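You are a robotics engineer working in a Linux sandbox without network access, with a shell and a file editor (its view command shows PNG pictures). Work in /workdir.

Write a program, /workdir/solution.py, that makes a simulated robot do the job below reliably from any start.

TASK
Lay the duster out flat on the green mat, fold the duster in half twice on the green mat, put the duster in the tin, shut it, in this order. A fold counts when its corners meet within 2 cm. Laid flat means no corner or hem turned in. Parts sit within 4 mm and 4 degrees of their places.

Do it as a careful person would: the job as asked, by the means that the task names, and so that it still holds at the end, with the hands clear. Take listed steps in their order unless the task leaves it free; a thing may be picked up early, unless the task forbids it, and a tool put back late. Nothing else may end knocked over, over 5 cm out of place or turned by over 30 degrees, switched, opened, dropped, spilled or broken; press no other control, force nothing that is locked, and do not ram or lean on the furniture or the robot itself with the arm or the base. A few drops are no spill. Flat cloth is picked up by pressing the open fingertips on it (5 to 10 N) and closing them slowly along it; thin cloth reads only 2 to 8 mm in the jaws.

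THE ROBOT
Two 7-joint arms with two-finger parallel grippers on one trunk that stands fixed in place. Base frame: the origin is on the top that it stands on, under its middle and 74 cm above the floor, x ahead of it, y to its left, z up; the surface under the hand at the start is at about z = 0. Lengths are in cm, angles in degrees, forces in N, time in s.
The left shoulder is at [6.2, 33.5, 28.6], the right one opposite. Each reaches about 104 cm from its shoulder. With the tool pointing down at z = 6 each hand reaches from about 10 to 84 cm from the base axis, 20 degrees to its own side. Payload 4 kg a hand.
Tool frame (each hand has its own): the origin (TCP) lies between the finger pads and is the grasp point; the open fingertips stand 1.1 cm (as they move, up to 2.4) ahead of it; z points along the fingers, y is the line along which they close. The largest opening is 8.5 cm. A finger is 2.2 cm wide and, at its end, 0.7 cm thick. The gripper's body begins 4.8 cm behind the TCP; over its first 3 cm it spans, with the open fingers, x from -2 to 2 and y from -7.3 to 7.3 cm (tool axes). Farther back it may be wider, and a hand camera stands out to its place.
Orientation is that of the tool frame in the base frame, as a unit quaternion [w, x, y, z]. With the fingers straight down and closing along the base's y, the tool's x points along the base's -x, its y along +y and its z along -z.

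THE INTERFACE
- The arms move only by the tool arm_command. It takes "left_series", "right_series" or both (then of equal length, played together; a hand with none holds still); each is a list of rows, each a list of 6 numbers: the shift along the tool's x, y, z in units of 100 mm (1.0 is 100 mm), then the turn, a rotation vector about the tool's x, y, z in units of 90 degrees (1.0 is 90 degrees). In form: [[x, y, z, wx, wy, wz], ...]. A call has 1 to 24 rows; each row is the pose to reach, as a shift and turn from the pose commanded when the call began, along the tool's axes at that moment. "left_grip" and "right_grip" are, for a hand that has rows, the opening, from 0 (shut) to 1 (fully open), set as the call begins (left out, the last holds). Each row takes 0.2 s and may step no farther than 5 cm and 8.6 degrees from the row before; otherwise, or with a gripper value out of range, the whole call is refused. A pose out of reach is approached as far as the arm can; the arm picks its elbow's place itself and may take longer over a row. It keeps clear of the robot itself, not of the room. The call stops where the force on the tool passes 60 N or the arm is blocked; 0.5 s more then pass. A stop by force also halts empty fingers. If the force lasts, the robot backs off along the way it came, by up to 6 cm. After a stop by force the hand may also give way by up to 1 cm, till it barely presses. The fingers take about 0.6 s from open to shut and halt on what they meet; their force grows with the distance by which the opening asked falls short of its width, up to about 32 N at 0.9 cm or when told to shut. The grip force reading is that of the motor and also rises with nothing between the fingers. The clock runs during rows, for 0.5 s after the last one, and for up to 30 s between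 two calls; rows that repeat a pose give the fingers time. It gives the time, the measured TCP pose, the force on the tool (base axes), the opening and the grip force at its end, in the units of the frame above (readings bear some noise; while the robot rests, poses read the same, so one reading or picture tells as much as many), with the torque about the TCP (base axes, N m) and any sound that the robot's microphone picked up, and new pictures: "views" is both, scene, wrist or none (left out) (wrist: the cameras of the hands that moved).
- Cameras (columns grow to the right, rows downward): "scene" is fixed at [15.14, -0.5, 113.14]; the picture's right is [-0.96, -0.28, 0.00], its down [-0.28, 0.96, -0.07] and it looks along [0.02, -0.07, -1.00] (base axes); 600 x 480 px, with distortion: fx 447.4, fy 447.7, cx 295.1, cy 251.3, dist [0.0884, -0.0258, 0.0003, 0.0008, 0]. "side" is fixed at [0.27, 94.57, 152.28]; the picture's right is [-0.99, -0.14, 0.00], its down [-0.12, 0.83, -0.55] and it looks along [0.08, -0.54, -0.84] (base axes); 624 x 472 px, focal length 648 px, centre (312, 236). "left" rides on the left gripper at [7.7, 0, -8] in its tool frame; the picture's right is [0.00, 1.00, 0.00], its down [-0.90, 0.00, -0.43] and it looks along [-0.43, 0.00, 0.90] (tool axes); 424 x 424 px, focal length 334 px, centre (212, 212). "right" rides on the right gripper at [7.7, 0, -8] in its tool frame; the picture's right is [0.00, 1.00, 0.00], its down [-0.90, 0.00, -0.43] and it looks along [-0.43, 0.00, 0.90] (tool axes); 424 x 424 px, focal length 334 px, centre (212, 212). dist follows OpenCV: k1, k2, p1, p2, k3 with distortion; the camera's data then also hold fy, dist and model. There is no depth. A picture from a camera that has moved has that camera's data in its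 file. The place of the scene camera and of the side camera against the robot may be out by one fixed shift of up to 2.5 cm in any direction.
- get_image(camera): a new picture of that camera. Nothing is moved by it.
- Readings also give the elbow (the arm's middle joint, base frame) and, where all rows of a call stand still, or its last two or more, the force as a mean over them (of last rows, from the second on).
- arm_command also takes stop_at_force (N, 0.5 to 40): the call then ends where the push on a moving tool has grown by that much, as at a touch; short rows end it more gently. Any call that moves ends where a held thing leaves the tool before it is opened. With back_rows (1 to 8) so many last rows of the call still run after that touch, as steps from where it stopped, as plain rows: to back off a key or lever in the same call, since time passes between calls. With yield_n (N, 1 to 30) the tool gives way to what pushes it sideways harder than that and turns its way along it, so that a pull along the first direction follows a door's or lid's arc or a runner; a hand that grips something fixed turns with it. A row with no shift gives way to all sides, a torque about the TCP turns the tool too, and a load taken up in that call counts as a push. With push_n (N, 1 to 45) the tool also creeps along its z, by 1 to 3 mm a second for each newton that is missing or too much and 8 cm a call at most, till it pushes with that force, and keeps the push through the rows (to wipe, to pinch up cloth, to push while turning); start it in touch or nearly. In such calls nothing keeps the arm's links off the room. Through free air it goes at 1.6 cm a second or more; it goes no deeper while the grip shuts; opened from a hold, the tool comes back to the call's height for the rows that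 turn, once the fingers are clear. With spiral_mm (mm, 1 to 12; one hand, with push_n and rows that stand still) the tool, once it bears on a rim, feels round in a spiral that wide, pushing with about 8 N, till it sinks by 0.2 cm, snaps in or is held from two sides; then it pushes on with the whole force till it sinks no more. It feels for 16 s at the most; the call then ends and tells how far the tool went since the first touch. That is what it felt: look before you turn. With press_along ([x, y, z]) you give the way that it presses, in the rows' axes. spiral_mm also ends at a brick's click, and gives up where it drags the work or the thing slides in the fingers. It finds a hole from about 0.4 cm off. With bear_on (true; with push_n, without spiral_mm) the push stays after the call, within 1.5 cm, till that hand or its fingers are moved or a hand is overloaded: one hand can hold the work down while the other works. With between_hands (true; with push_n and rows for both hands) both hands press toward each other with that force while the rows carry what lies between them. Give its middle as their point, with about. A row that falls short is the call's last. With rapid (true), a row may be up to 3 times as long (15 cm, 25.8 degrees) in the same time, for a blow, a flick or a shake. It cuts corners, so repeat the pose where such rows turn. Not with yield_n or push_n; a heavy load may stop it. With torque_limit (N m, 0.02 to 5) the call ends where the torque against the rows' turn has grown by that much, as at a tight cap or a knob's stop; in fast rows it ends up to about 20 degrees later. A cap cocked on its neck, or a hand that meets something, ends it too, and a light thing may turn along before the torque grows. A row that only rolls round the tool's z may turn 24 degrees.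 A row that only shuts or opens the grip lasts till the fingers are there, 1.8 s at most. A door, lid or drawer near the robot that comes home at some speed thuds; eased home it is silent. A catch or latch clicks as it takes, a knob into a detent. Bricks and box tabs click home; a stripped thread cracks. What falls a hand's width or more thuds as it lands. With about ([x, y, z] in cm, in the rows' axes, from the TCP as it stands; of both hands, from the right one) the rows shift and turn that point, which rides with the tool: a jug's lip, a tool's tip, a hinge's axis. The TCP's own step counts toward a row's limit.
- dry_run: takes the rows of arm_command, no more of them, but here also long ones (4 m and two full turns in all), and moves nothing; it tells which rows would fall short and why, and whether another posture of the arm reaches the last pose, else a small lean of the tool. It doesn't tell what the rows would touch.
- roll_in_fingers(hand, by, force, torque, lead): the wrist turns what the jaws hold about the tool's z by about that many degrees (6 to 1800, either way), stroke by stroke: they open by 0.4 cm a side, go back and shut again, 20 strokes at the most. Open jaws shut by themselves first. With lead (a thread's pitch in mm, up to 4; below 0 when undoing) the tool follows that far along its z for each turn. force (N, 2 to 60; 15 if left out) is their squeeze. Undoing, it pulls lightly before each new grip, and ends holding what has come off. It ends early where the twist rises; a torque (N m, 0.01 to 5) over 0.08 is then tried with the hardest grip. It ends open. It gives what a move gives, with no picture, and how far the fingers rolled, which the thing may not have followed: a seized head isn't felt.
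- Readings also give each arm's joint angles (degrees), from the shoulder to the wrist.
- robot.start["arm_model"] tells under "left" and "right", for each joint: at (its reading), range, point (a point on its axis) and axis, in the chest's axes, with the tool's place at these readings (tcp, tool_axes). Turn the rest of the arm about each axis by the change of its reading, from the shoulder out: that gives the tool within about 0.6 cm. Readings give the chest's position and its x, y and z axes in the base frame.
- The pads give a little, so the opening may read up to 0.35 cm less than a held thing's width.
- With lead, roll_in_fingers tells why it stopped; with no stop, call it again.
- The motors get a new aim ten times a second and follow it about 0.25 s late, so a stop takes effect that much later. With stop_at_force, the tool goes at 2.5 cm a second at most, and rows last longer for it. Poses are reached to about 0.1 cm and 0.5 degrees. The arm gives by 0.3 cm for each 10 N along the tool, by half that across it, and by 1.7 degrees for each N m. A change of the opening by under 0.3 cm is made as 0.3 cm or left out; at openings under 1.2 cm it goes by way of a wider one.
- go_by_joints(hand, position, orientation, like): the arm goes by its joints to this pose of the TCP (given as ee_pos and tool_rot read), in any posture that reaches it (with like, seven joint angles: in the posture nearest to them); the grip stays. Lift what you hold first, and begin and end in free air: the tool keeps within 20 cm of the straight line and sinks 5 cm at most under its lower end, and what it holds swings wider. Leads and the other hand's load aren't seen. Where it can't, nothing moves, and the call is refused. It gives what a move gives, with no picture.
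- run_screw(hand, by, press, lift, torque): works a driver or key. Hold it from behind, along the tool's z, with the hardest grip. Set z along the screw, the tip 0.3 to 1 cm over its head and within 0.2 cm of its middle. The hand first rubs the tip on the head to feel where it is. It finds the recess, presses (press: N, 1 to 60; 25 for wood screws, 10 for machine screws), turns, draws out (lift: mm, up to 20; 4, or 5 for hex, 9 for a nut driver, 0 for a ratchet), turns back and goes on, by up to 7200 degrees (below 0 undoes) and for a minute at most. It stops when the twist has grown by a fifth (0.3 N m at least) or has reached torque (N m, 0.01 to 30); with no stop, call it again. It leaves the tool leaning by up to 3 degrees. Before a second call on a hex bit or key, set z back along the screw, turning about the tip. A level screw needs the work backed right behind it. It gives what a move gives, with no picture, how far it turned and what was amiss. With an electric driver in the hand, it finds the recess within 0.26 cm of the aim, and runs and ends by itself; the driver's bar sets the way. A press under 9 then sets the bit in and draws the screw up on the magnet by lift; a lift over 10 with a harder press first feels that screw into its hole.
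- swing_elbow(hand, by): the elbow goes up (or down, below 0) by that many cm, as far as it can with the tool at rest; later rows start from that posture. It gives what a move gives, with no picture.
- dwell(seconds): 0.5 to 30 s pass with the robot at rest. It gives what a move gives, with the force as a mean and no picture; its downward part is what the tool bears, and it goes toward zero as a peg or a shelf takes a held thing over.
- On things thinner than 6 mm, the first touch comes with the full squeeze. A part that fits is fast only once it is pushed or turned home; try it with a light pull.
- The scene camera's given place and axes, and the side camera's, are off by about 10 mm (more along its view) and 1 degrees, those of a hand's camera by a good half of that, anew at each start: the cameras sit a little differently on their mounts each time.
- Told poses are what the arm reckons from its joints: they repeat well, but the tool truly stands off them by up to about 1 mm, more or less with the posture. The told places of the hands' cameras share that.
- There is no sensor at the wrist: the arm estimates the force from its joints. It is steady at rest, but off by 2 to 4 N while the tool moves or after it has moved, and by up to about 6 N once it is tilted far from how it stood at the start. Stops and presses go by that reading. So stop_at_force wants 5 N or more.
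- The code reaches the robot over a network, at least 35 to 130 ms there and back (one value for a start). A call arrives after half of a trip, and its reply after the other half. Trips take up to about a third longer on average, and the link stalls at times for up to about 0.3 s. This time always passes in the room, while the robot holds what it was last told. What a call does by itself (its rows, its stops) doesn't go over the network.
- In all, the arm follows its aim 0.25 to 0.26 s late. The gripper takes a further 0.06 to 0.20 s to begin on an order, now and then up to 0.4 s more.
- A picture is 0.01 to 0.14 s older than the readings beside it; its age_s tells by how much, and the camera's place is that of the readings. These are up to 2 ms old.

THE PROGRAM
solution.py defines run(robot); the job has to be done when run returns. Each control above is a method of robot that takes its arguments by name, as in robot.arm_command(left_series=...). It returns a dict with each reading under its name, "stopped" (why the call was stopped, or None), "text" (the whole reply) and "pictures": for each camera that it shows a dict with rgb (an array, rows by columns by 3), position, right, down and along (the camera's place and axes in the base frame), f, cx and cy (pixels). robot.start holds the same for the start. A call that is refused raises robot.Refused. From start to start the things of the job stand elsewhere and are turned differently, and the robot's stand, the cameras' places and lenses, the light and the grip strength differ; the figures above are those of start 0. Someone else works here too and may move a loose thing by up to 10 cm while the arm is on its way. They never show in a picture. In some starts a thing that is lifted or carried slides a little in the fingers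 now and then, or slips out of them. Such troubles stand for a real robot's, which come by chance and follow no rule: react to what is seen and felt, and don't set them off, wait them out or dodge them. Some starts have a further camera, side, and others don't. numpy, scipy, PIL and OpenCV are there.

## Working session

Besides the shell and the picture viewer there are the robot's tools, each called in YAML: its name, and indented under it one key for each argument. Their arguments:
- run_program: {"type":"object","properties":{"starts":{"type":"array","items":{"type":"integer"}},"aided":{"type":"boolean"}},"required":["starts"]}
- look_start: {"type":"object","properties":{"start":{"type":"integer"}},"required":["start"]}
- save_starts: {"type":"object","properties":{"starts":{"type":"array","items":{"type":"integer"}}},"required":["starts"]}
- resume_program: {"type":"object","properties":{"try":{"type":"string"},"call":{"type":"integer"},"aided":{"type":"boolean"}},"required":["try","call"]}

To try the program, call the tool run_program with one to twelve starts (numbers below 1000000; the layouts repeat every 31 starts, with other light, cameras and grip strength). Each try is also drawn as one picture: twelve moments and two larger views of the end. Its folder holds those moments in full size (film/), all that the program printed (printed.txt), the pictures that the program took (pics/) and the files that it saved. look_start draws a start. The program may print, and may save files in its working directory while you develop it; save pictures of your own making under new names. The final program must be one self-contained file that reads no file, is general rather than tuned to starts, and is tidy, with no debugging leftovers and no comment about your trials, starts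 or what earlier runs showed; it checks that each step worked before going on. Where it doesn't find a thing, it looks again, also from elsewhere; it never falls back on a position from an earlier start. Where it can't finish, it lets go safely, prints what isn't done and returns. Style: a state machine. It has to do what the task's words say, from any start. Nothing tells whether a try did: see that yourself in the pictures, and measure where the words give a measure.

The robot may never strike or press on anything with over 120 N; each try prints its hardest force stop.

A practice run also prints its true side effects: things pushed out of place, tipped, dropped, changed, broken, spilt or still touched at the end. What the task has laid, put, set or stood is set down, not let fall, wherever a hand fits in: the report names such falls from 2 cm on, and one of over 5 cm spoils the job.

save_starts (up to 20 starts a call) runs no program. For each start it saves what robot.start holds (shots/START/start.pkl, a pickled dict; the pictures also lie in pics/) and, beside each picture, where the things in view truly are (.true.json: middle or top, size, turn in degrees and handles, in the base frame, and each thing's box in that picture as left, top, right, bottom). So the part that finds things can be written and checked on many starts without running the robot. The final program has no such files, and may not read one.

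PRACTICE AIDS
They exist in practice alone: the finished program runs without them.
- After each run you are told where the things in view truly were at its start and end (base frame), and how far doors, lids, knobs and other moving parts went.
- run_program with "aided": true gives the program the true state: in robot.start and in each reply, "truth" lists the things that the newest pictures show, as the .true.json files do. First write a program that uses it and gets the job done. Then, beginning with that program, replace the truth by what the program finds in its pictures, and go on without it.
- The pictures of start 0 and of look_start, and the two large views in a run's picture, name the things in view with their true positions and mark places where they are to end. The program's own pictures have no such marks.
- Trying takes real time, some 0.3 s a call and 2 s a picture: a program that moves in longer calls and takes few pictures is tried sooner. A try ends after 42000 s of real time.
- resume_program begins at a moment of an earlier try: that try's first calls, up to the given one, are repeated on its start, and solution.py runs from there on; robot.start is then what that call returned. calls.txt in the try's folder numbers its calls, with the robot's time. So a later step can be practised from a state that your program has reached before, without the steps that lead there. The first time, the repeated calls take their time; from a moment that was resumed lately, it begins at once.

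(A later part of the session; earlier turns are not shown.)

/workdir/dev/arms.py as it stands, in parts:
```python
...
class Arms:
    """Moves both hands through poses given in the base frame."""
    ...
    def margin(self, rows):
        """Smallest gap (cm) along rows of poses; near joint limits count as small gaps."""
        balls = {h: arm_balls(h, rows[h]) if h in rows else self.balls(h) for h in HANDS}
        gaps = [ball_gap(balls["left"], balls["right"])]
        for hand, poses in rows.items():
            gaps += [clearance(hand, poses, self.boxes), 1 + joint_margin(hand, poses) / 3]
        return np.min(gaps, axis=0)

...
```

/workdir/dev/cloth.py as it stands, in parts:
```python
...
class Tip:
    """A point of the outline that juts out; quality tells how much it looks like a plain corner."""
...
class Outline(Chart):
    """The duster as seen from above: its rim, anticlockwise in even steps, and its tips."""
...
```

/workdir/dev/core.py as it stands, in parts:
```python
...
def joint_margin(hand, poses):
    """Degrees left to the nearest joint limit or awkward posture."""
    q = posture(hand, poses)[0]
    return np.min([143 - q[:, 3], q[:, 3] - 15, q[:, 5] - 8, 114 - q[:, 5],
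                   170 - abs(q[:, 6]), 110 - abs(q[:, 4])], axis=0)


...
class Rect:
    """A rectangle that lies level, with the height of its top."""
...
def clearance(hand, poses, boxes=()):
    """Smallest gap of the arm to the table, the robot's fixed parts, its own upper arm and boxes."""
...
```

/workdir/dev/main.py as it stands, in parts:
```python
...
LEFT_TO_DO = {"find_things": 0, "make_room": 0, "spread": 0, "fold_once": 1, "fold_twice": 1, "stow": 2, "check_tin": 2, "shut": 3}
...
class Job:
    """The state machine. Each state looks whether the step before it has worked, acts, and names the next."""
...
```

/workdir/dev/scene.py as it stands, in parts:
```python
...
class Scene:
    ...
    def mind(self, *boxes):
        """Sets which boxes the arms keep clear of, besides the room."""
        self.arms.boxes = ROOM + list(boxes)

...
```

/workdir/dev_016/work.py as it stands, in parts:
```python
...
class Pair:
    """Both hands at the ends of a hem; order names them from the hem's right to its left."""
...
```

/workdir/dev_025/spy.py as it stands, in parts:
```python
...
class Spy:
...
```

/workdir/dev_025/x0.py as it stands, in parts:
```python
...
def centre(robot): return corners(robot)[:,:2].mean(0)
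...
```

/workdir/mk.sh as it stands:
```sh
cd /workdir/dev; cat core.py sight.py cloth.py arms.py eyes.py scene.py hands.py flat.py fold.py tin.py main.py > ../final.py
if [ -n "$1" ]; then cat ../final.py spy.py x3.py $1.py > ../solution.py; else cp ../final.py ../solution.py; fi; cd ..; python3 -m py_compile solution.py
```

```bash
cd /workdir && cat dev/spy.py dev/x1.py dev/x2.py dev/fake.py w.py off.py lg.py v.py
```

```text
import pickle as _pk, time as _tm
class Spy:
    def __init__(s,r):
        s._r=r; s.start=r.start; s.Refused=r.Refused; s.n=0; s.t0=_tm.time(); s.f=open('log.txt','w'); s.truth={}; s._keep(r.start)
    def note(s,*a): print(*a,file=s.f,flush=True)
    def _keep(s,r):
        for t in r.get('truth',[]) or []: s.truth[t['name']]=t
        if r.get('pictures'):
            d=dict(r); d['pictures']={c:dict(p,rgb=cv2.imencode('.png',p['rgb'])[1]) for c,p in r['pictures'].items()}
            _pk.dump(d,open(f'r{s.n:03d}.pkl','wb'))
            for t in r.get('truth',[]) or []:
                if t['name']=='duster': s.note('    T',t['own_corners'],'top',t['top_z'],'open',t['lies_open'],{k:v for k,v in t.items() if k not in('name','own_corners','top_z','lies_open','corners','box','centre')} or '')
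    def __getattr__(s,name):
        def f(**k):
            s.n+=1
            try: r=getattr(s._r,name)(**k)
            except s.Refused as e: s.note(s.n,name,'REFUSED',e); raise
            o={a:b for a,b in k.items() if not a.endswith('series') and a not in('press_along','orientation','like') and b!='none'}
            s.note(s.n,name[:4],f"t={r.get('time')} real={_tm.time()-s.t0:.0f}",o,(r.get('stopped') or '')[:110], r['text'][:300] if name=='dry_run' else [l for l in r['text'].split('\n') if 'reach' in l] or '')
            for h in HANDS:
                if (h+'_series' in k or k.get('hand')==h) and h+'_ee_pos' in r:
                    s.note('   ',h[0],r[h+'_ee_pos'],'F',r[h+'_wrist_force'],'w',r[h+'_grip_width'],r[h+'_finger_force'],'q',[round(x) for x in r[h+'_joint angles']],'e',[round(x) for x in r[h+'_elbow']])
            s._keep(r)
            return r
        return f

import os
def startno(): return int(os.getcwd().split('start')[-1])
def corners(robot): return np.array(robot.truth['duster']['own_corners'])
_play=Arms.play
def play(self,rows,*a,**k):
    m=self.margin(rows)
    if len(m)>6 or m.min()<1: self.robot.note('  margin',m.min().round(1),'at',m.argmin(),'of',len(m),{h:np.round(r[-1]).tolist() for h,r in rows.items()})
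    if m.min()<1 and os.environ.get('V'):
        for i in range(len(m)):
            if m[i]<1: print(self.robot.n+1,i,m[i].round(1),[(h[0],rows[h][i].round().astype(int).tolist(),float(clearance(h,rows[h][i],self.boxes).round(1)[0]),int(joint_margin(h,rows[h][i])[0])) for h in rows])
    return _play(self,rows,*a,**k)
Arms.play=play
def parking(sc,keep):
    keep=keep+[sc.lid]+ROOM[:2]
    best=None
    for x in np.arange(-6,26,1.0):
        for y in np.arange(-26,8,1.0):
            for t in np.r_[0,nearest(-sc.tin.yaw,0,90)]:
                r=Rect(sc.tin.centre+[x,y],sc.tin.yaw+t,TIN_SIDE,TIN_HEIGHT); c=r.corners(); e=np.vstack([c,(c+np.roll(c,1,0))/2])
                cost=np.hypot(x,y)+abs(t)/10
                if best is None or cost<best[0]:
                    cost+=20*sum(max(0,1-min(k.outside(e).min(),r.outside(k.corners()).min()))*(1 if i<len(keep)-3 else 10) for i,k in enumerate(keep))
                    if best is None or cost<best[0]: best=cost,r
    return best
def whole(robot,sc,hand):
    sc.park(OTHER[hand]); sc.duster=np.array(robot.truth['duster']['centre'][:2]); o=sc.find_duster(hand); return o,corners(robot)[:,:2]
def near_tip(robot,o,c):
    t=min(o.tips,key=lambda t:dist(t.place,c)); robot.note('tip',c,t.place.round(1),round(t.quality,2),round(t.inward)); return t
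def setup(robot):
    robot=Spy(robot); a=Arms(robot); e=Eyes(robot,a); sc=Scene(a,e); H=Hands(a,e,sc)
    f=f'/workdir/cal{startno()}.pkl'
    if robot.start['time']>1:
        e.gains,e.fixes,m,t,l=_pk.load(open(f,'rb')); sc.mat,sc.tin,sc.lid=[Rect(**x) for x in (m,t,l)]; sc.note_boxes()
    return robot,a,e,sc,H
def prelude(robot,a,e,sc,H):
    a.set_posture('right',PARK['right'])
    sc.survey(); o=sc.find_duster(); sc.park('left'); sc.find_boxes()
    cost,goal=parking(sc,[Rect((22,10),0,(42,56)),Rect((31,19),0,(62,42))]); robot.note('tin',sc.tin.centre,sc.tin.yaw,'->',goal.centre,goal.yaw)
    if cost>0: H.move_tin(goal)
    sc.park('right')
    _pk.dump((e.gains,e.fixes,*[vars(x) for x in (sc.mat,sc.tin,sc.lid)]),open('cal.pkl','wb'))
    return o
def runno(): return int(os.path.basename(os.getcwd())[:3]) if 'fake' not in os.getcwd() else int(os.environ.get('RUN',0))
def see(robot,sc,hand='right'):
    sc.park(OTHER[hand]); sc.duster=np.array(robot.truth['duster']['centre'][:2]) if sc.duster is None else sc.duster
    return sc.find_duster(hand)
# kinematic stand-in for the robot with a crude renderer, to check plans offline:  fake.py LAYOUT
import numpy as np,pickle,copy,sys,cv2,json,time
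from scipy.spatial.transform import Rotation as Rot
class Fake:
    class Refused(Exception): pass
    def __init__(s,n,S,flat=None):
        s.S=S; start=pickle.load(open(f'/workdir/shots/{n}/start.pkl','rb')); T={t['name']:t for t in json.load(open(f'/workdir/shots/{n}/pics/000_scene.true.json'))['things']}
        s.pics=start['pictures']; s.r={k:v for k,v in start.items() if k not in('pictures','arm_model')}; s.r.update(stopped=None,text=''); s.t=0
        s.tin=S.Rect(T['tin']['centre'],T['tin']['yaw'],18.6,5); s.lid=S.Rect(T['tin lid']['centre'],T['tin lid']['yaw'],18.8,1.5)
        c=np.array(T['duster']['own_corners'])[:,:2]; d=c[3]-c[2]; d/=np.linalg.norm(d); n_=np.array([d[1],-d[0]]); m=(c[2]+c[3])/2
        s.poly=np.array([c[2],c[2]+6*(d+n_),m+7*n_,c[3]+6*(n_-d),c[3],c[3]-6*(n_+d),m-8*n_,c[2]+6*(d-n_)]); s.own=[6,7,0,4]
        if flat: s.poly=S.Rect(flat[:2],flat[2],flat[3:5]).corners(); s.own=[0,1,2,3]
        s.held={}; s.start=s.reply(['scene','left','right'])
    def picture(s,c):
        S=s.S; p=dict(s.pics[c])
        if c in S.HANDS:
            P,R=s.tcp(c); p.update(position=(P+R@[7.7,0,-8]).tolist(),right=R[:,1].tolist(),down=(R@[-.9026,0,-.4305]).tolist(),along=(R@[-.4305,0,.9026]).tolist())
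        p.pop('dist',None); H,W=p['rgb'].shape[:2]; v,u=np.indices((H,W)); A=np.array([p['right'],p['down'],p['along']])
        ray=np.dstack([(u-p['cx'])/p['f'],(v-p['cy'])/p.get('fy',p['f']),np.ones((H,W))])@A; o=np.array(p['position'])
        g=lambda z:o[:2]+ray[...,:2]*((z-o[2])/np.minimum(ray[...,2:],-1e-3))
        im=np.full((H,W,3),150,np.uint8); im[S.Rect((15,17),0,(36.6,37.6)).outside(g(.2))<0]=(40,100,65)
        for z in(0,2.5,5): im[s.tin.outside(g(z))<0]=(30,50,105)
        G=np.zeros((1200,1200),np.uint8); cv2.fillPoly(G,[np.int32((s.poly+60)*10)],1); q=np.clip((g(.3)+60)*10+.5,0,1199).astype(int); im[G[q[...,1],q[...,0]]>0]=(170,130,20)
        for z in(s.lid.top-1.5,s.lid.top): im[s.lid.outside(g(z))<0]=(30,50,105)
        im[np.linalg.norm(g(s.lid.top+1.2)-s.lid.centre,axis=-1)<1.4]=160
        p['rgb']=im; return p
    def tcp(s,h): w,x,y,z=s.r[h+'_tool_rot']; return np.array(s.r[h+'_ee_pos']),Rot.from_quat([x,y,z,w]).as_matrix()
    def where(s,h): a=s.S.Arms.__new__(s.S.Arms); a.reading=s.r; return a.where(h)
    def reply(s,cams):
        s.r['time']=round(s.t,1)
        return dict(copy.deepcopy(s.r),pictures={c:s.picture(c) for c in cams},truth=[dict(name='duster',centre=s.poly.mean(0).tolist(),own_corners=np.c_[s.poly[s.own],[.3]*4].round(1).tolist(),top_z=1,lies_open=.5)] if cams else [])
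    def _set(s,h,p,R):
        S=s.S; x,y,z,w=Rot.from_matrix(R).as_quat(); s.r[h+'_ee_pos']=p.round(2).tolist(); s.r[h+'_tool_rot']=[w,x,y,z]
        q,e,_=S.posture(h,s.where(h)); s.r[h+'_joint angles']=(q[0]*S.MIRROR[h]).tolist(); s.r[h+'_elbow']=e[0].tolist()
    def arm_command(s,**k):
        S=s.S; hs=[h for h in S.HANDS if h+'_series' in k]; old={h:s.where(h) for h in hs}
        for h in hs:
            rows=np.array(k[h+'_series']); p,R=s.tcp(h); z=np.vstack([np.zeros(6),rows]); m=3 if k.get('rapid') else 1
            Q=Rot.from_rotvec(z[:,3:]*90,degrees=True); w=old[h]
            if len(rows)>24 or np.linalg.norm(np.diff(z[:,:3],axis=0),axis=1).max()>.5*m or np.degrees((Q[:-1].inv()*Q[1:]).magnitude()).max()>8.6*m: raise s.Refused('step')
            if h+'_grip' in k:
                s.r[h+'_grip_width']=k[h+'_grip']*8.5
                if k[h+'_grip']>.05: s.held.pop(h,None)
                elif h not in s.held:
                    if w[2]<1 and cv2.pointPolygonTest(np.float32(s.poly),tuple(map(float,w[:2])),True)>-.5: s.held[h]='poly'
                    elif np.linalg.norm(w[:2]-s.lid.centre)<1.5: s.held[h]='lid'
                    elif abs(s.tin.outside(w[:2]))<1.5: s.held[h]='tin'
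                if h in s.held: s.r[h+'_grip_width']=dict(poly=.22,tin=.4,lid=2.5)[s.held[h]]
            for r in rows: s._set(h,p+R@r[:3]*10,R@Rot.from_rotvec(r[3:]*90,degrees=True).as_matrix())
            if 'stop_at_force' in k and s.where(h)[2]<.3: p,R=s.tcp(h); s._set(h,p+[0,0,.3-s.where(h)[2]],R)
        cloth=[h for h in s.held if s.held[h]=='poly']
        if len(cloth)==2 and len(hs)==2:
            a,b=s.where('left'),s.where('right'); m=(a+b)[:2]/2; d=(a-b)[:2]/S.dist(a[:2],b[:2]); n=np.array([d[1],-d[0]]); mv=m-(old['left']+old['right'])[:2]/2
            if abs(mv@n)>2: s.dirn=n*np.sign(mv@n)
            if max(a[2],b[2])>10: s.high=max(a[2],b[2],getattr(s,'high',0))
            if a[2]<3 and getattr(s,'high',0):
                if s.high>24: r=S.Rect(m-12.3*s.dirn,S.heading(d),28)
                else: r=S.Rect(m-(6.5 if S.dist(a[:2],b[:2])>17 else 6)*s.dirn,S.heading(d),(28 if S.dist(a[:2],b[:2])>17 else 14,14))
                s.poly=r.corners(); s.own=[0,1,2,3]; s.high=0
        else:
            for h in hs:
                if h in s.held:
                    w=s.where(h); t=np.radians(w[3]-old[h][3]); R=np.array([[np.cos(t),np.sin(t)],[-np.sin(t),np.cos(t)]])
                    if s.held[h]=='poly':
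                        if len(cloth)==1: s.poly=(s.poly-old[h][:2])@(R if len(s.poly)==4 else np.eye(2))+w[:2]
                    else:
                        b=getattr(s,s.held[h]); b.centre=(b.centre-old[h][:2])@R+w[:2]; b.yaw+=np.degrees(t)
                        if s.held[h]=='lid': b.top+=w[2]-old[h][2]
        s.t+=len(rows)*.2+.6; v=k.get('views','none')
        return s.reply((hs if v in('wrist','both') else [])+(['scene'] if v in('scene','both') else []))
    def go_by_joints(s,hand,position,orientation,like):
        w,x,y,z=orientation; s.r[hand+'_joint angles']=like; s._set(hand,np.array(position),Rot.from_quat([x,y,z,w]).as_matrix()); return s.reply([])
    def dwell(s,seconds): s.t+=seconds; return s.reply([])
    def get_image(s,camera): r=s.reply([camera]); return dict(time=None,pictures=r['pictures'],text='',truth=r['truth'])
if __name__=='__main__':
    import os; sys.path.insert(0,'/workdir'); import solution as S
    n=int(sys.argv[1]); d=f'/workdir/runs/fake_start{n}'; os.system(f'rm -rf {d}; mkdir -p {d}'); os.chdir(d)
    f=Fake(n%31,S,[float(v) for v in sys.argv[2:]]); t=time.process_time(); S.run(f); print('sim',round(f.t),'cpu',round(time.process_time()-t))
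# w.py SIZE cx,cy,reach runs...: calibrated top-down pictures of all high wrist looks after 'MARK first'
from off import *
import pickle,os
size=int(sys.argv[1]); cx,cy,reach=map(float,sys.argv[2].split(',')); rows=[]
for run in sys.argv[3:]:
    only=None
    if ':' in run: run,only=run.split(':'); only=[int(v) for v in only.split(',')]
    f=f'runs/{run}/cal.pkl'
    if os.path.exists(f): os.system(f'cp {f} cal{run.split("start")[1]}.pkl')
    g,fx,*_=pickle.load(open(f'cal{run.split("start")[1]}.pkl','rb'))
    S,T=replay(run,fx,only); ims=[]
    for (n,c),s in S.items():
        if only or (c in HANDS and s.place[2]>38 and (n>24 or ld(run,0)['time']>1)):
            d=s.truth.get('duster'); cen=d['centre'][:2] if cx==0 else (cx,cy)
            o=Outline([s],cen,reach); o.hems=lambda:[]
            ims.append(draw(s,o,d and np.array(d['own_corners']),f"{run[:3]}.{run[9:]} {n}{c[0]} {d and d['lies_open']} a{o.area/784:.2f} @{np.round(cen).astype(int)}",size))
    rows.append(ims)
cols=int(os.environ.get('C',max(map(len,rows)))); ims=[]
for r in rows: ims+=r+[np.zeros((size,size,3),np.uint8)]*(0 if 'C' in os.environ else cols-len(r))
show(ims,cols)
import glob,re,sys,time
from ld import *
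exec(''.join(open(f'/workdir/dev/{n}.py').read() for n in ('core','sight','cloth','arms','eyes')))
class R0: pass
def nums(run): return sorted(int(f[-7:-4]) for f in glob.glob(f'/workdir/runs/{run}/r*.pkl'))
def replay(run,fixes=None,only=None):
    r=R0(); r.start=ld(run,0); a=Arms(r); e=Eyes(r,a); out={}
    if fixes: e.fixes.update(fixes)
    if r.start['time']>1:
        import pickle; e.gains=pickle.load(open(f'/workdir/cal{run.split("start")[1]}.pkl','rb'))[0]
    for n in nums(run)[1:]:
        if only and n not in only: continue
        d=ld(run,n)
        if 'left_ee_pos' in d: a.reading=d
        for c,p in d['pictures'].items():
            s=Sight(p,e.gains[c],e.fixes[c],e.hiding(c),a.width(c) if c in HANDS else None); s.rgb=p['rgb']; s.cam=c; s.truth={t['name']:t for t in d.get('truth',[])}; s.n=n
            out[n,c]=s
    return out,{t['name']:t for t in r.start.get('truth',[])}
def calib(run):
    S,T=replay(run); L=list(S.values())
    ch=Chart([L[2],L[5]],'green',(15,15),40,0.4).keep_largest(1.5); m0=bounding(ch.rim,0.2)
    mat,fx=calibrate([(s.cam,s) for s in L[1:8]],m0)
    for s in L[1:]: s.correct(fx[s.cam])
    return L,T
def topdown(s,ch,z=0.3):
    at=s.pixels(np.dstack([ch.xy,np.full(ch.xy.shape[:2],z)])).astype(np.float32)
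    return cv2.remap(s.rgb[:,:,::-1],at,None,cv2.INTER_CUBIC)
def px(ch,p): return tuple(int(v) for v in np.round((np.asarray(p)[:2]-ch.origin)/ch.cell))
def show(ims,cols):
    ims=[np.ascontiguousarray(i) for i in ims]
    while len(ims)%cols: ims.append(0*ims[0])
    cv2.imwrite('/workdir/m.png',np.vstack([np.hstack(ims[i:i+cols]) for i in range(0,len(ims),cols)]))
def upright(im): return np.ascontiguousarray(im.transpose(1,0,2)[::-1,::-1])
def draw(s,o,c=None,label='',size=530):
    im=upright(topdown(s,o)); k=size/len(im); im=cv2.resize(im,(size,size),interpolation=cv2.INTER_CUBIC)
    P=lambda p:tuple(int(v) for v in (size-(np.asarray(p)[:2]-o.origin)/o.cell*k-k/2)[::-1])
    for p,op in zip(o.rim[::3],o.open[::3]): cv2.circle(im,P(p),0,(255,0,0) if op else (0,0,255),-1)
    if c is not None:
        for i,p in enumerate(c): cv2.circle(im,P(p),2,(255,255,255),-1);cv2.putText(im,str(i),P(p),0,.45,(255,255,255),1)
    for t in o.tips:
        cv2.line(im,P(t.place),P(t.place+2*unit(t.inward)),(0,0,255),1); cv2.putText(im,f'{t.quality:.2f}',P(t.place-1.5*unit(t.inward)),0,.4,(0,0,200),1)
    cv2.putText(im,label,(3,14),0,.5,(0,0,255),1)
    return im
# compact log: lg.py run from to
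import sys,re
L=open(f'/workdir/runs/{sys.argv[1]}/log.txt').read().split('\n');a,b=int(sys.argv[2]),int(sys.argv[3]);n=0;out=''
for l in L:
    m=re.match(r'(\d+) \w+ t=(\S+) real=\d+ (\{.*?\})(.*)',l)
    if m:
        n=int(m[1])
        if a<=n<=b:
            o=re.sub(r"'views': '\w+',? ?|'position.*\]|[{}']",'',m[3]);o=re.sub(r'(\.\d\d)\d+',r'\1',o)
            out+=f"\n{n} t{m[2]} {o} "+('STOP' if 'stopped in' in m[4] and 'force on the tool ch' in m[4] else m[4].strip()[:150])
    elif a<=n<=b:
        if re.match(r'    [lr] ',l): out+=' |'+re.sub(r',| q .*','',l.strip()) if len(sys.argv)<5 else ' |'+l.strip().replace(',','')
        elif l.startswith('  margin'): out+=' M'+l.split()[1]
        elif l.startswith('    T'): out+='\n   '+l.strip().replace(',','')
        else: out+=' # '+l
print(out)
# v.py cols H run:n:cam ...   (cam: l r s d)
import sys;from ld import *
cols,H=int(sys.argv[1]),int(sys.argv[2]);ims=[];C=dict(l='left',r='right',s='scene',d='side')
run=None
for a in sys.argv[3:]:
    if '_' in a: run=a;continue
    n=int(a.rstrip('lrsd'))
    for c in a.lstrip('0123456789'):
        im=ld(run,n)['pictures'][C[c]]['rgb'][:,:,::-1]
        im=cv2.resize(im,(int(im.shape[1]*H/im.shape[0]),H),interpolation=cv2.INTER_AREA if H<im.shape[0] else cv2.INTER_CUBIC)
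        cv2.putText(im,f'{run[:3]}.{run[9:]} {n}{c}',(3,14),0,.5,(0,0,255),1);ims.append(im)
rows=[np.hstack(ims[i:i+cols]) for i in range(0,len(ims),cols)]
W=max(r.shape[1] for r in rows)
cv2.imwrite('/workdir/m.png',np.vstack([np.pad(r,((0,0),(0,W-r.shape[1]),(0,0))) for r in rows]))
```

```bash
cd /workdir && mkdir -p dev/old && mv dev/e[0-9]*.py dev/work.py dev/x0.py dev/x1.py dev/x2.py dev/lib0.py dev/old/ 2>/dev/null
cat > dev/x3.py <<'EOF'

import os, sys, traceback, builtins
ROBOT=None
def startno(): return int(os.getcwd().split('start')[-1])
def note(*a): ROBOT.note(*a)
def print(*a): builtins.print(*a); note('PRINT',*a)
def fmt(v):
    if isinstance(v,Rect): return f'R({v.centre.round(2).tolist()} {v.yaw:.1f} {v.size.round(1).tolist()} t{v.top:.1f})'
    if isinstance(v,Tip): return f'Tip({v.place.round(1).tolist()} {v.inward:.0f} q{v.quality:.2f})'
    if isinstance(v,Outline): return f'Outline(a{v.area/784:.3f} open{v.open.mean() if len(v.open) else 0:.2f} {fmt(v.tips)})'
    if isinstance(v,Pair): return f'Pair(c{v.cost:.1f} along{v.along:.0f} {fmt(v.tips)} {fmt(v.poses)})'
    if isinstance(v,np.ndarray): return str(v.round(1).tolist())
    if isinstance(v,(list,tuple)): return '['+' '.join(fmt(x) for x in v)+']'
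    if isinstance(v,dict): return '{'+' '.join(f'{k}:{fmt(x)}' for k,x in v.items())+'}'
    if isinstance(v,(float,np.floating)): return f'{v:.2f}'
    if isinstance(v,(str,int,bool,np.bool_,type(None))): return str(v)
    return '.'
def watch(owner,name,before=False):
    f=globals()[name] if owner is None else getattr(owner,name)
    def g(*a,**k):
        if before: note('>>',name,fmt([x for x in a if not isinstance(x,Outline)]))
        r=f(*a,**k)
        if not before: note('==',name,fmt([x for x in a if not isinstance(x,Outline)]),'->',fmt(r))
        return r
    if owner is None: globals()[name]=g
    else: setattr(owner,name,staticmethod(g) if isinstance(owner.__dict__[name],staticmethod) else g)
_play=Arms.play
def play(self,rows,*a,**k):
    m=self.margin(rows)
    if len(m)>6 or m.min()<1: self.robot.note('  margin',m.min().round(1),'at',m.argmin(),'of',len(m),{h:np.round(r[-1]).tolist() for h,r in rows.items()})
    if m.min()<0.5 and os.environ.get('V'):
        for i in range(len(m)):
            if m[i]<0.5: builtins.print(self.robot.n+1,i,m[i].round(1),[(h[0],rows[h][i].round().astype(int).tolist(),float(clearance(h,rows[h][i],self.boxes).round(1)[0]),int(joint_margin(h,rows[h][i])[0])) for h in rows])
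    return _play(self,rows,*a,**k)
Arms.play=play
def dump(job,state):
    sc=job.scene
    _pk.dump(dict(state=state,gains=job.eyes.gains,fixes=job.eyes.fixes,shut=job.arms.shut,duster=sc.duster,
        rects={k:getattr(sc,k) and vars(getattr(sc,k)) for k in('mat','tin','lid')},
        job={k:v for k,v in vars(job).items() if isinstance(v,(int,bool))}),open(f'state{job.robot.n:03d}.pk','wb'))
def load(job,path):
    d=_pk.load(open(path,'rb')); sc=job.scene
    job.eyes.gains,job.eyes.fixes,job.arms.shut,sc.duster=d['gains'],d['fixes'],d['shut'],d['duster']
    for k,v in d['rects'].items(): setattr(sc,k,v and Rect(**v))
    vars(job).update(d['job']); sc.mind(sc.tin,sc.lid); dump(job,d['state']); return d['state']
class Enough(BaseException): pass
LIMIT=dict(t=900,real=9000)
def staged(name):
    f=getattr(Job,name)
    def g(self):
        if self.arms.reading['time']-self.robot.start['time']>LIMIT['t'] or _tm.time()-self.robot.t0>LIMIT['real']: raise Enough
        note('STATE',name,'after call',self.robot.n,'t',self.arms.reading['time']); dump(self,name)
        if os.environ.get('V'): builtins.print('STATE',name,self.robot.n,self.arms.reading['time'])
        return f(self)
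    setattr(Job,name,g)
for _n in LEFT_TO_DO: staged(_n)
for _o,_n in ((Outline,'misfit'),(Outline,'differs'),(Scene,'follow'),(Scene,'find_duster'),(Spreader,'plan_lay'),(Hands,'hover'),(Arms,'pinch'),
              (None,'parking_place'),(None,'lies_in_tin'),(None,'put_lid_on'),(None,'seat_lid'),(None,'resting_place')): watch(_o,_n)
for _o,_n in ((Spreader,'drag'),(Spreader,'lay'),(Spreader,'tug'),(Spreader,'trail'),(Pair,'take'),(Pair,'stretch'),(Pair,'release'),(Hands,'take'),(None,'move_tin'),(Job,'let_go')): watch(_o,_n,True)
def begin(robot):
    global ROBOT
    ROBOT=Spy(robot); return Job(ROBOT)
def guarded(f,*a):
    try: f(*a)
    except Enough: print('ENOUGH')
    except Exception: print(traceback.format_exc())
def run(robot): guarded(begin(robot).run)
EOF
echo > dev/full.py; sh mk.sh full && V=1 timeout 500 python3 dev/fake.py 3 2>&1 | head -80
```

```text
Traceback (most recent call last):
  File "/workdir/dev/fake.py", line 78, in <module>
    f=Fake(n%31,S,[float(v) for v in sys.argv[2:]]); t=time.process_time(); S.run(f); print('sim',round(f.t),'cpu',round(time.process_time()-t))
                                                                            ~~~~~^^^
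  File "/workdir/solution.py", line 1543, in run
    def run(robot): guarded(begin(robot).run)
                            ~~~~~^^^^^^^
  File "/workdir/solution.py", line 1538, in begin
    ROBOT=Spy(robot); return Job(ROBOT)
  File "/workdir/solution.py", line 1455, in __init__
    s._r=r; s.start=r.start; s.Refused=r.Refused; s.n=0; s.t0=_tm.time(); s.f=open('log.txt','w'); s.truth={}; s._keep(r.start)
                                                                                                               ~~~~~~~^^^^^^^^^
  File "/workdir/solution.py", line 1463, in _keep
    if t['name']=='duster': s.note('    T',t['own_corners'],'top',t['top_z'],'open',t['lies_open'],{k:v for k,v in t.items() if k not in('name','own_corners','top_z','lies_open','corners','box','centre')} or '')
                            ~~~~~~^^^^^^^^^^^^^^^^^^^^^^^^^^^^^^^^^^^^^^^^^^^^^^^^^^^^^^^^^^^^^^^^^^^^^^^^^^^^^^^^^^^^^^^^^^^^^^^^^^^^^^^^^^^^^^^^^^^^^^^^^^^^^^^^^^^^^^^^^^^^^^^^^^^^^^^^^^^^^^^^^^^^^^^^^^^^^^^^^
  File "/workdir/solution.py", line 1456, in note
    def note(s,*a): print(*a,file=s.f,flush=True)
                    ~~~~~^^^^^^^^^^^^^^^^^^^^^^^^
TypeError: print() got an unexpected keyword argument 'file'
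```

```bash
cd /workdir && sed -i "s/def note(s,\*a): print(\*a,file=s.f,flush=True)/def note(s,*a): s.f.write(' '.join(map(str,a))+'\\\\n'); s.f.flush()/" dev/spy.py && grep -n "def note" dev/spy.py && sh mk.sh full && V=1 timeout 550 python3 dev/fake.py 3 2>&1 | head -80
```

```text
7:    def note(s,*a): s.f.write(' '.join(map(str,a))+'\n'); s.f.flush()
STATE find_things 0 0
STATE make_room 19 39.4
24 5 0.3 [('r', [31, -12, 5, 107, 0, 0], 0.3, 16)]
24 6 -0.6 [('r', [31, -12, 4, 107, 0, 0], -0.6, 15)]
24 7 -1.3 [('r', [31, -12, 3, 107, 0, 0], -1.3, 15)]
24 8 -1.3 [('r', [31, -12, 2, 107, 0, 0], -1.3, 13)]
25 0 -1.3 [('r', [31, -12, 2, 107, 0, 0], -1.3, 13)]
25 1 -1.3 [('r', [31, -12, 2, 107, 0, 0], -1.3, 13)]
26 0 -1.2 [('r', [31, -12, 3, 107, 0, 0], -1.2, 15)]
26 1 -1.2 [('r', [33, -12, 3, 105, 0, 0], -1.2, 17)]
26 2 -1.2 [('r', [34, -12, 3, 104, 0, 0], -1.2, 18)]
26 3 -1.2 [('r', [35, -11, 3, 102, 0, 0], -1.2, 19)]
26 4 -1.2 [('r', [37, -11, 3, 100, 0, 0], -1.2, 21)]
26 5 -1.2 [('r', [38, -11, 3, 99, 0, 0], -1.2, 22)]
26 6 -1.2 [('r', [40, -11, 3, 97, 0, 0], -1.2, 23)]
26 7 -1.2 [('r', [41, -10, 3, 95, 0, 0], -1.2, 25)]
26 8 -1.2 [('r', [42, -10, 3, 93, 0, 0], -1.2, 26)]
26 9 -1.2 [('r', [44, -10, 3, 92, 0, 0], -1.2, 28)]
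26 10 -1.2 [('r', [45, -10, 3, 90, 0, 0], -1.2, 29)]
27 0 -1.3 [('r', [45, -10, 3, 90, 0, 0], -1.3, 29)]
27 1 -1.3 [('r', [45, -10, 3, 90, 0, 0], -1.3, 28)]
27 2 -1.3 [('r', [45, -10, 2, 90, 0, 0], -1.3, 28)]
27 3 -1.3 [('r', [45, -10, 2, 90, 0, 0], -1.3, 27)]
28 0 -1.3 [('r', [45, -10, 2, 90, 0, 0], -1.3, 27)]
28 1 -1.3 [('r', [45, -10, 2, 90, 0, 0], -1.3, 27)]
29 0 0.2 [('r', [45, -10, 5, 90, 0, 0], 0.2, 31)]
STATE make_room 29 55.0
STATE spread 31 57.8
STATE spread 47 88.4
STATE spread 77 144.0
STATE spread 87 162.2
STATE spread 96 176.8
STATE spread 105 192.8
STATE spread 114 207.0
STATE spread 123 221.2
STATE spread 132 236.2
STATE spread 141 252.2
STATE spread 150 267.2
165 5 0.2 [('l', [29, 27, -1, 45, 3, 3], 2.6, -2)]
STATE spread 176 311.0
STATE spread 186 329.6
STATE spread 195 345.6
STATE spread 204 360.6
STATE spread 213 376.6
STATE spread 222 391.6
STATE spread 231 407.6
STATE spread 240 422.6
STATE spread 249 438.6
264 5 0.2 [('l', [29, 27, -1, 45, 3, 3], 2.6, -2)]
STATE spread 275 484.4
STATE spread 285 503.0
STATE spread 294 519.0
STATE spread 303 534.0
STATE spread 312 550.0
STATE spread 321 565.0
STATE spread 330 581.0
STATE spread 339 596.0
STATE spread 348 612.0
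STATE spread 366 651.2
STATE spread 377 675.4
STATE spread 388 697.6
STATE spread 399 719.8
STATE spread 410 741.8
STATE spread 421 764.4
STATE spread 432 786.6
STATE spread 443 807.6
STATE spread 455 832.4
STATE spread 483 880.0
STATE spread 493 898.2
ENOUGH
sim 914 cpu 53
```

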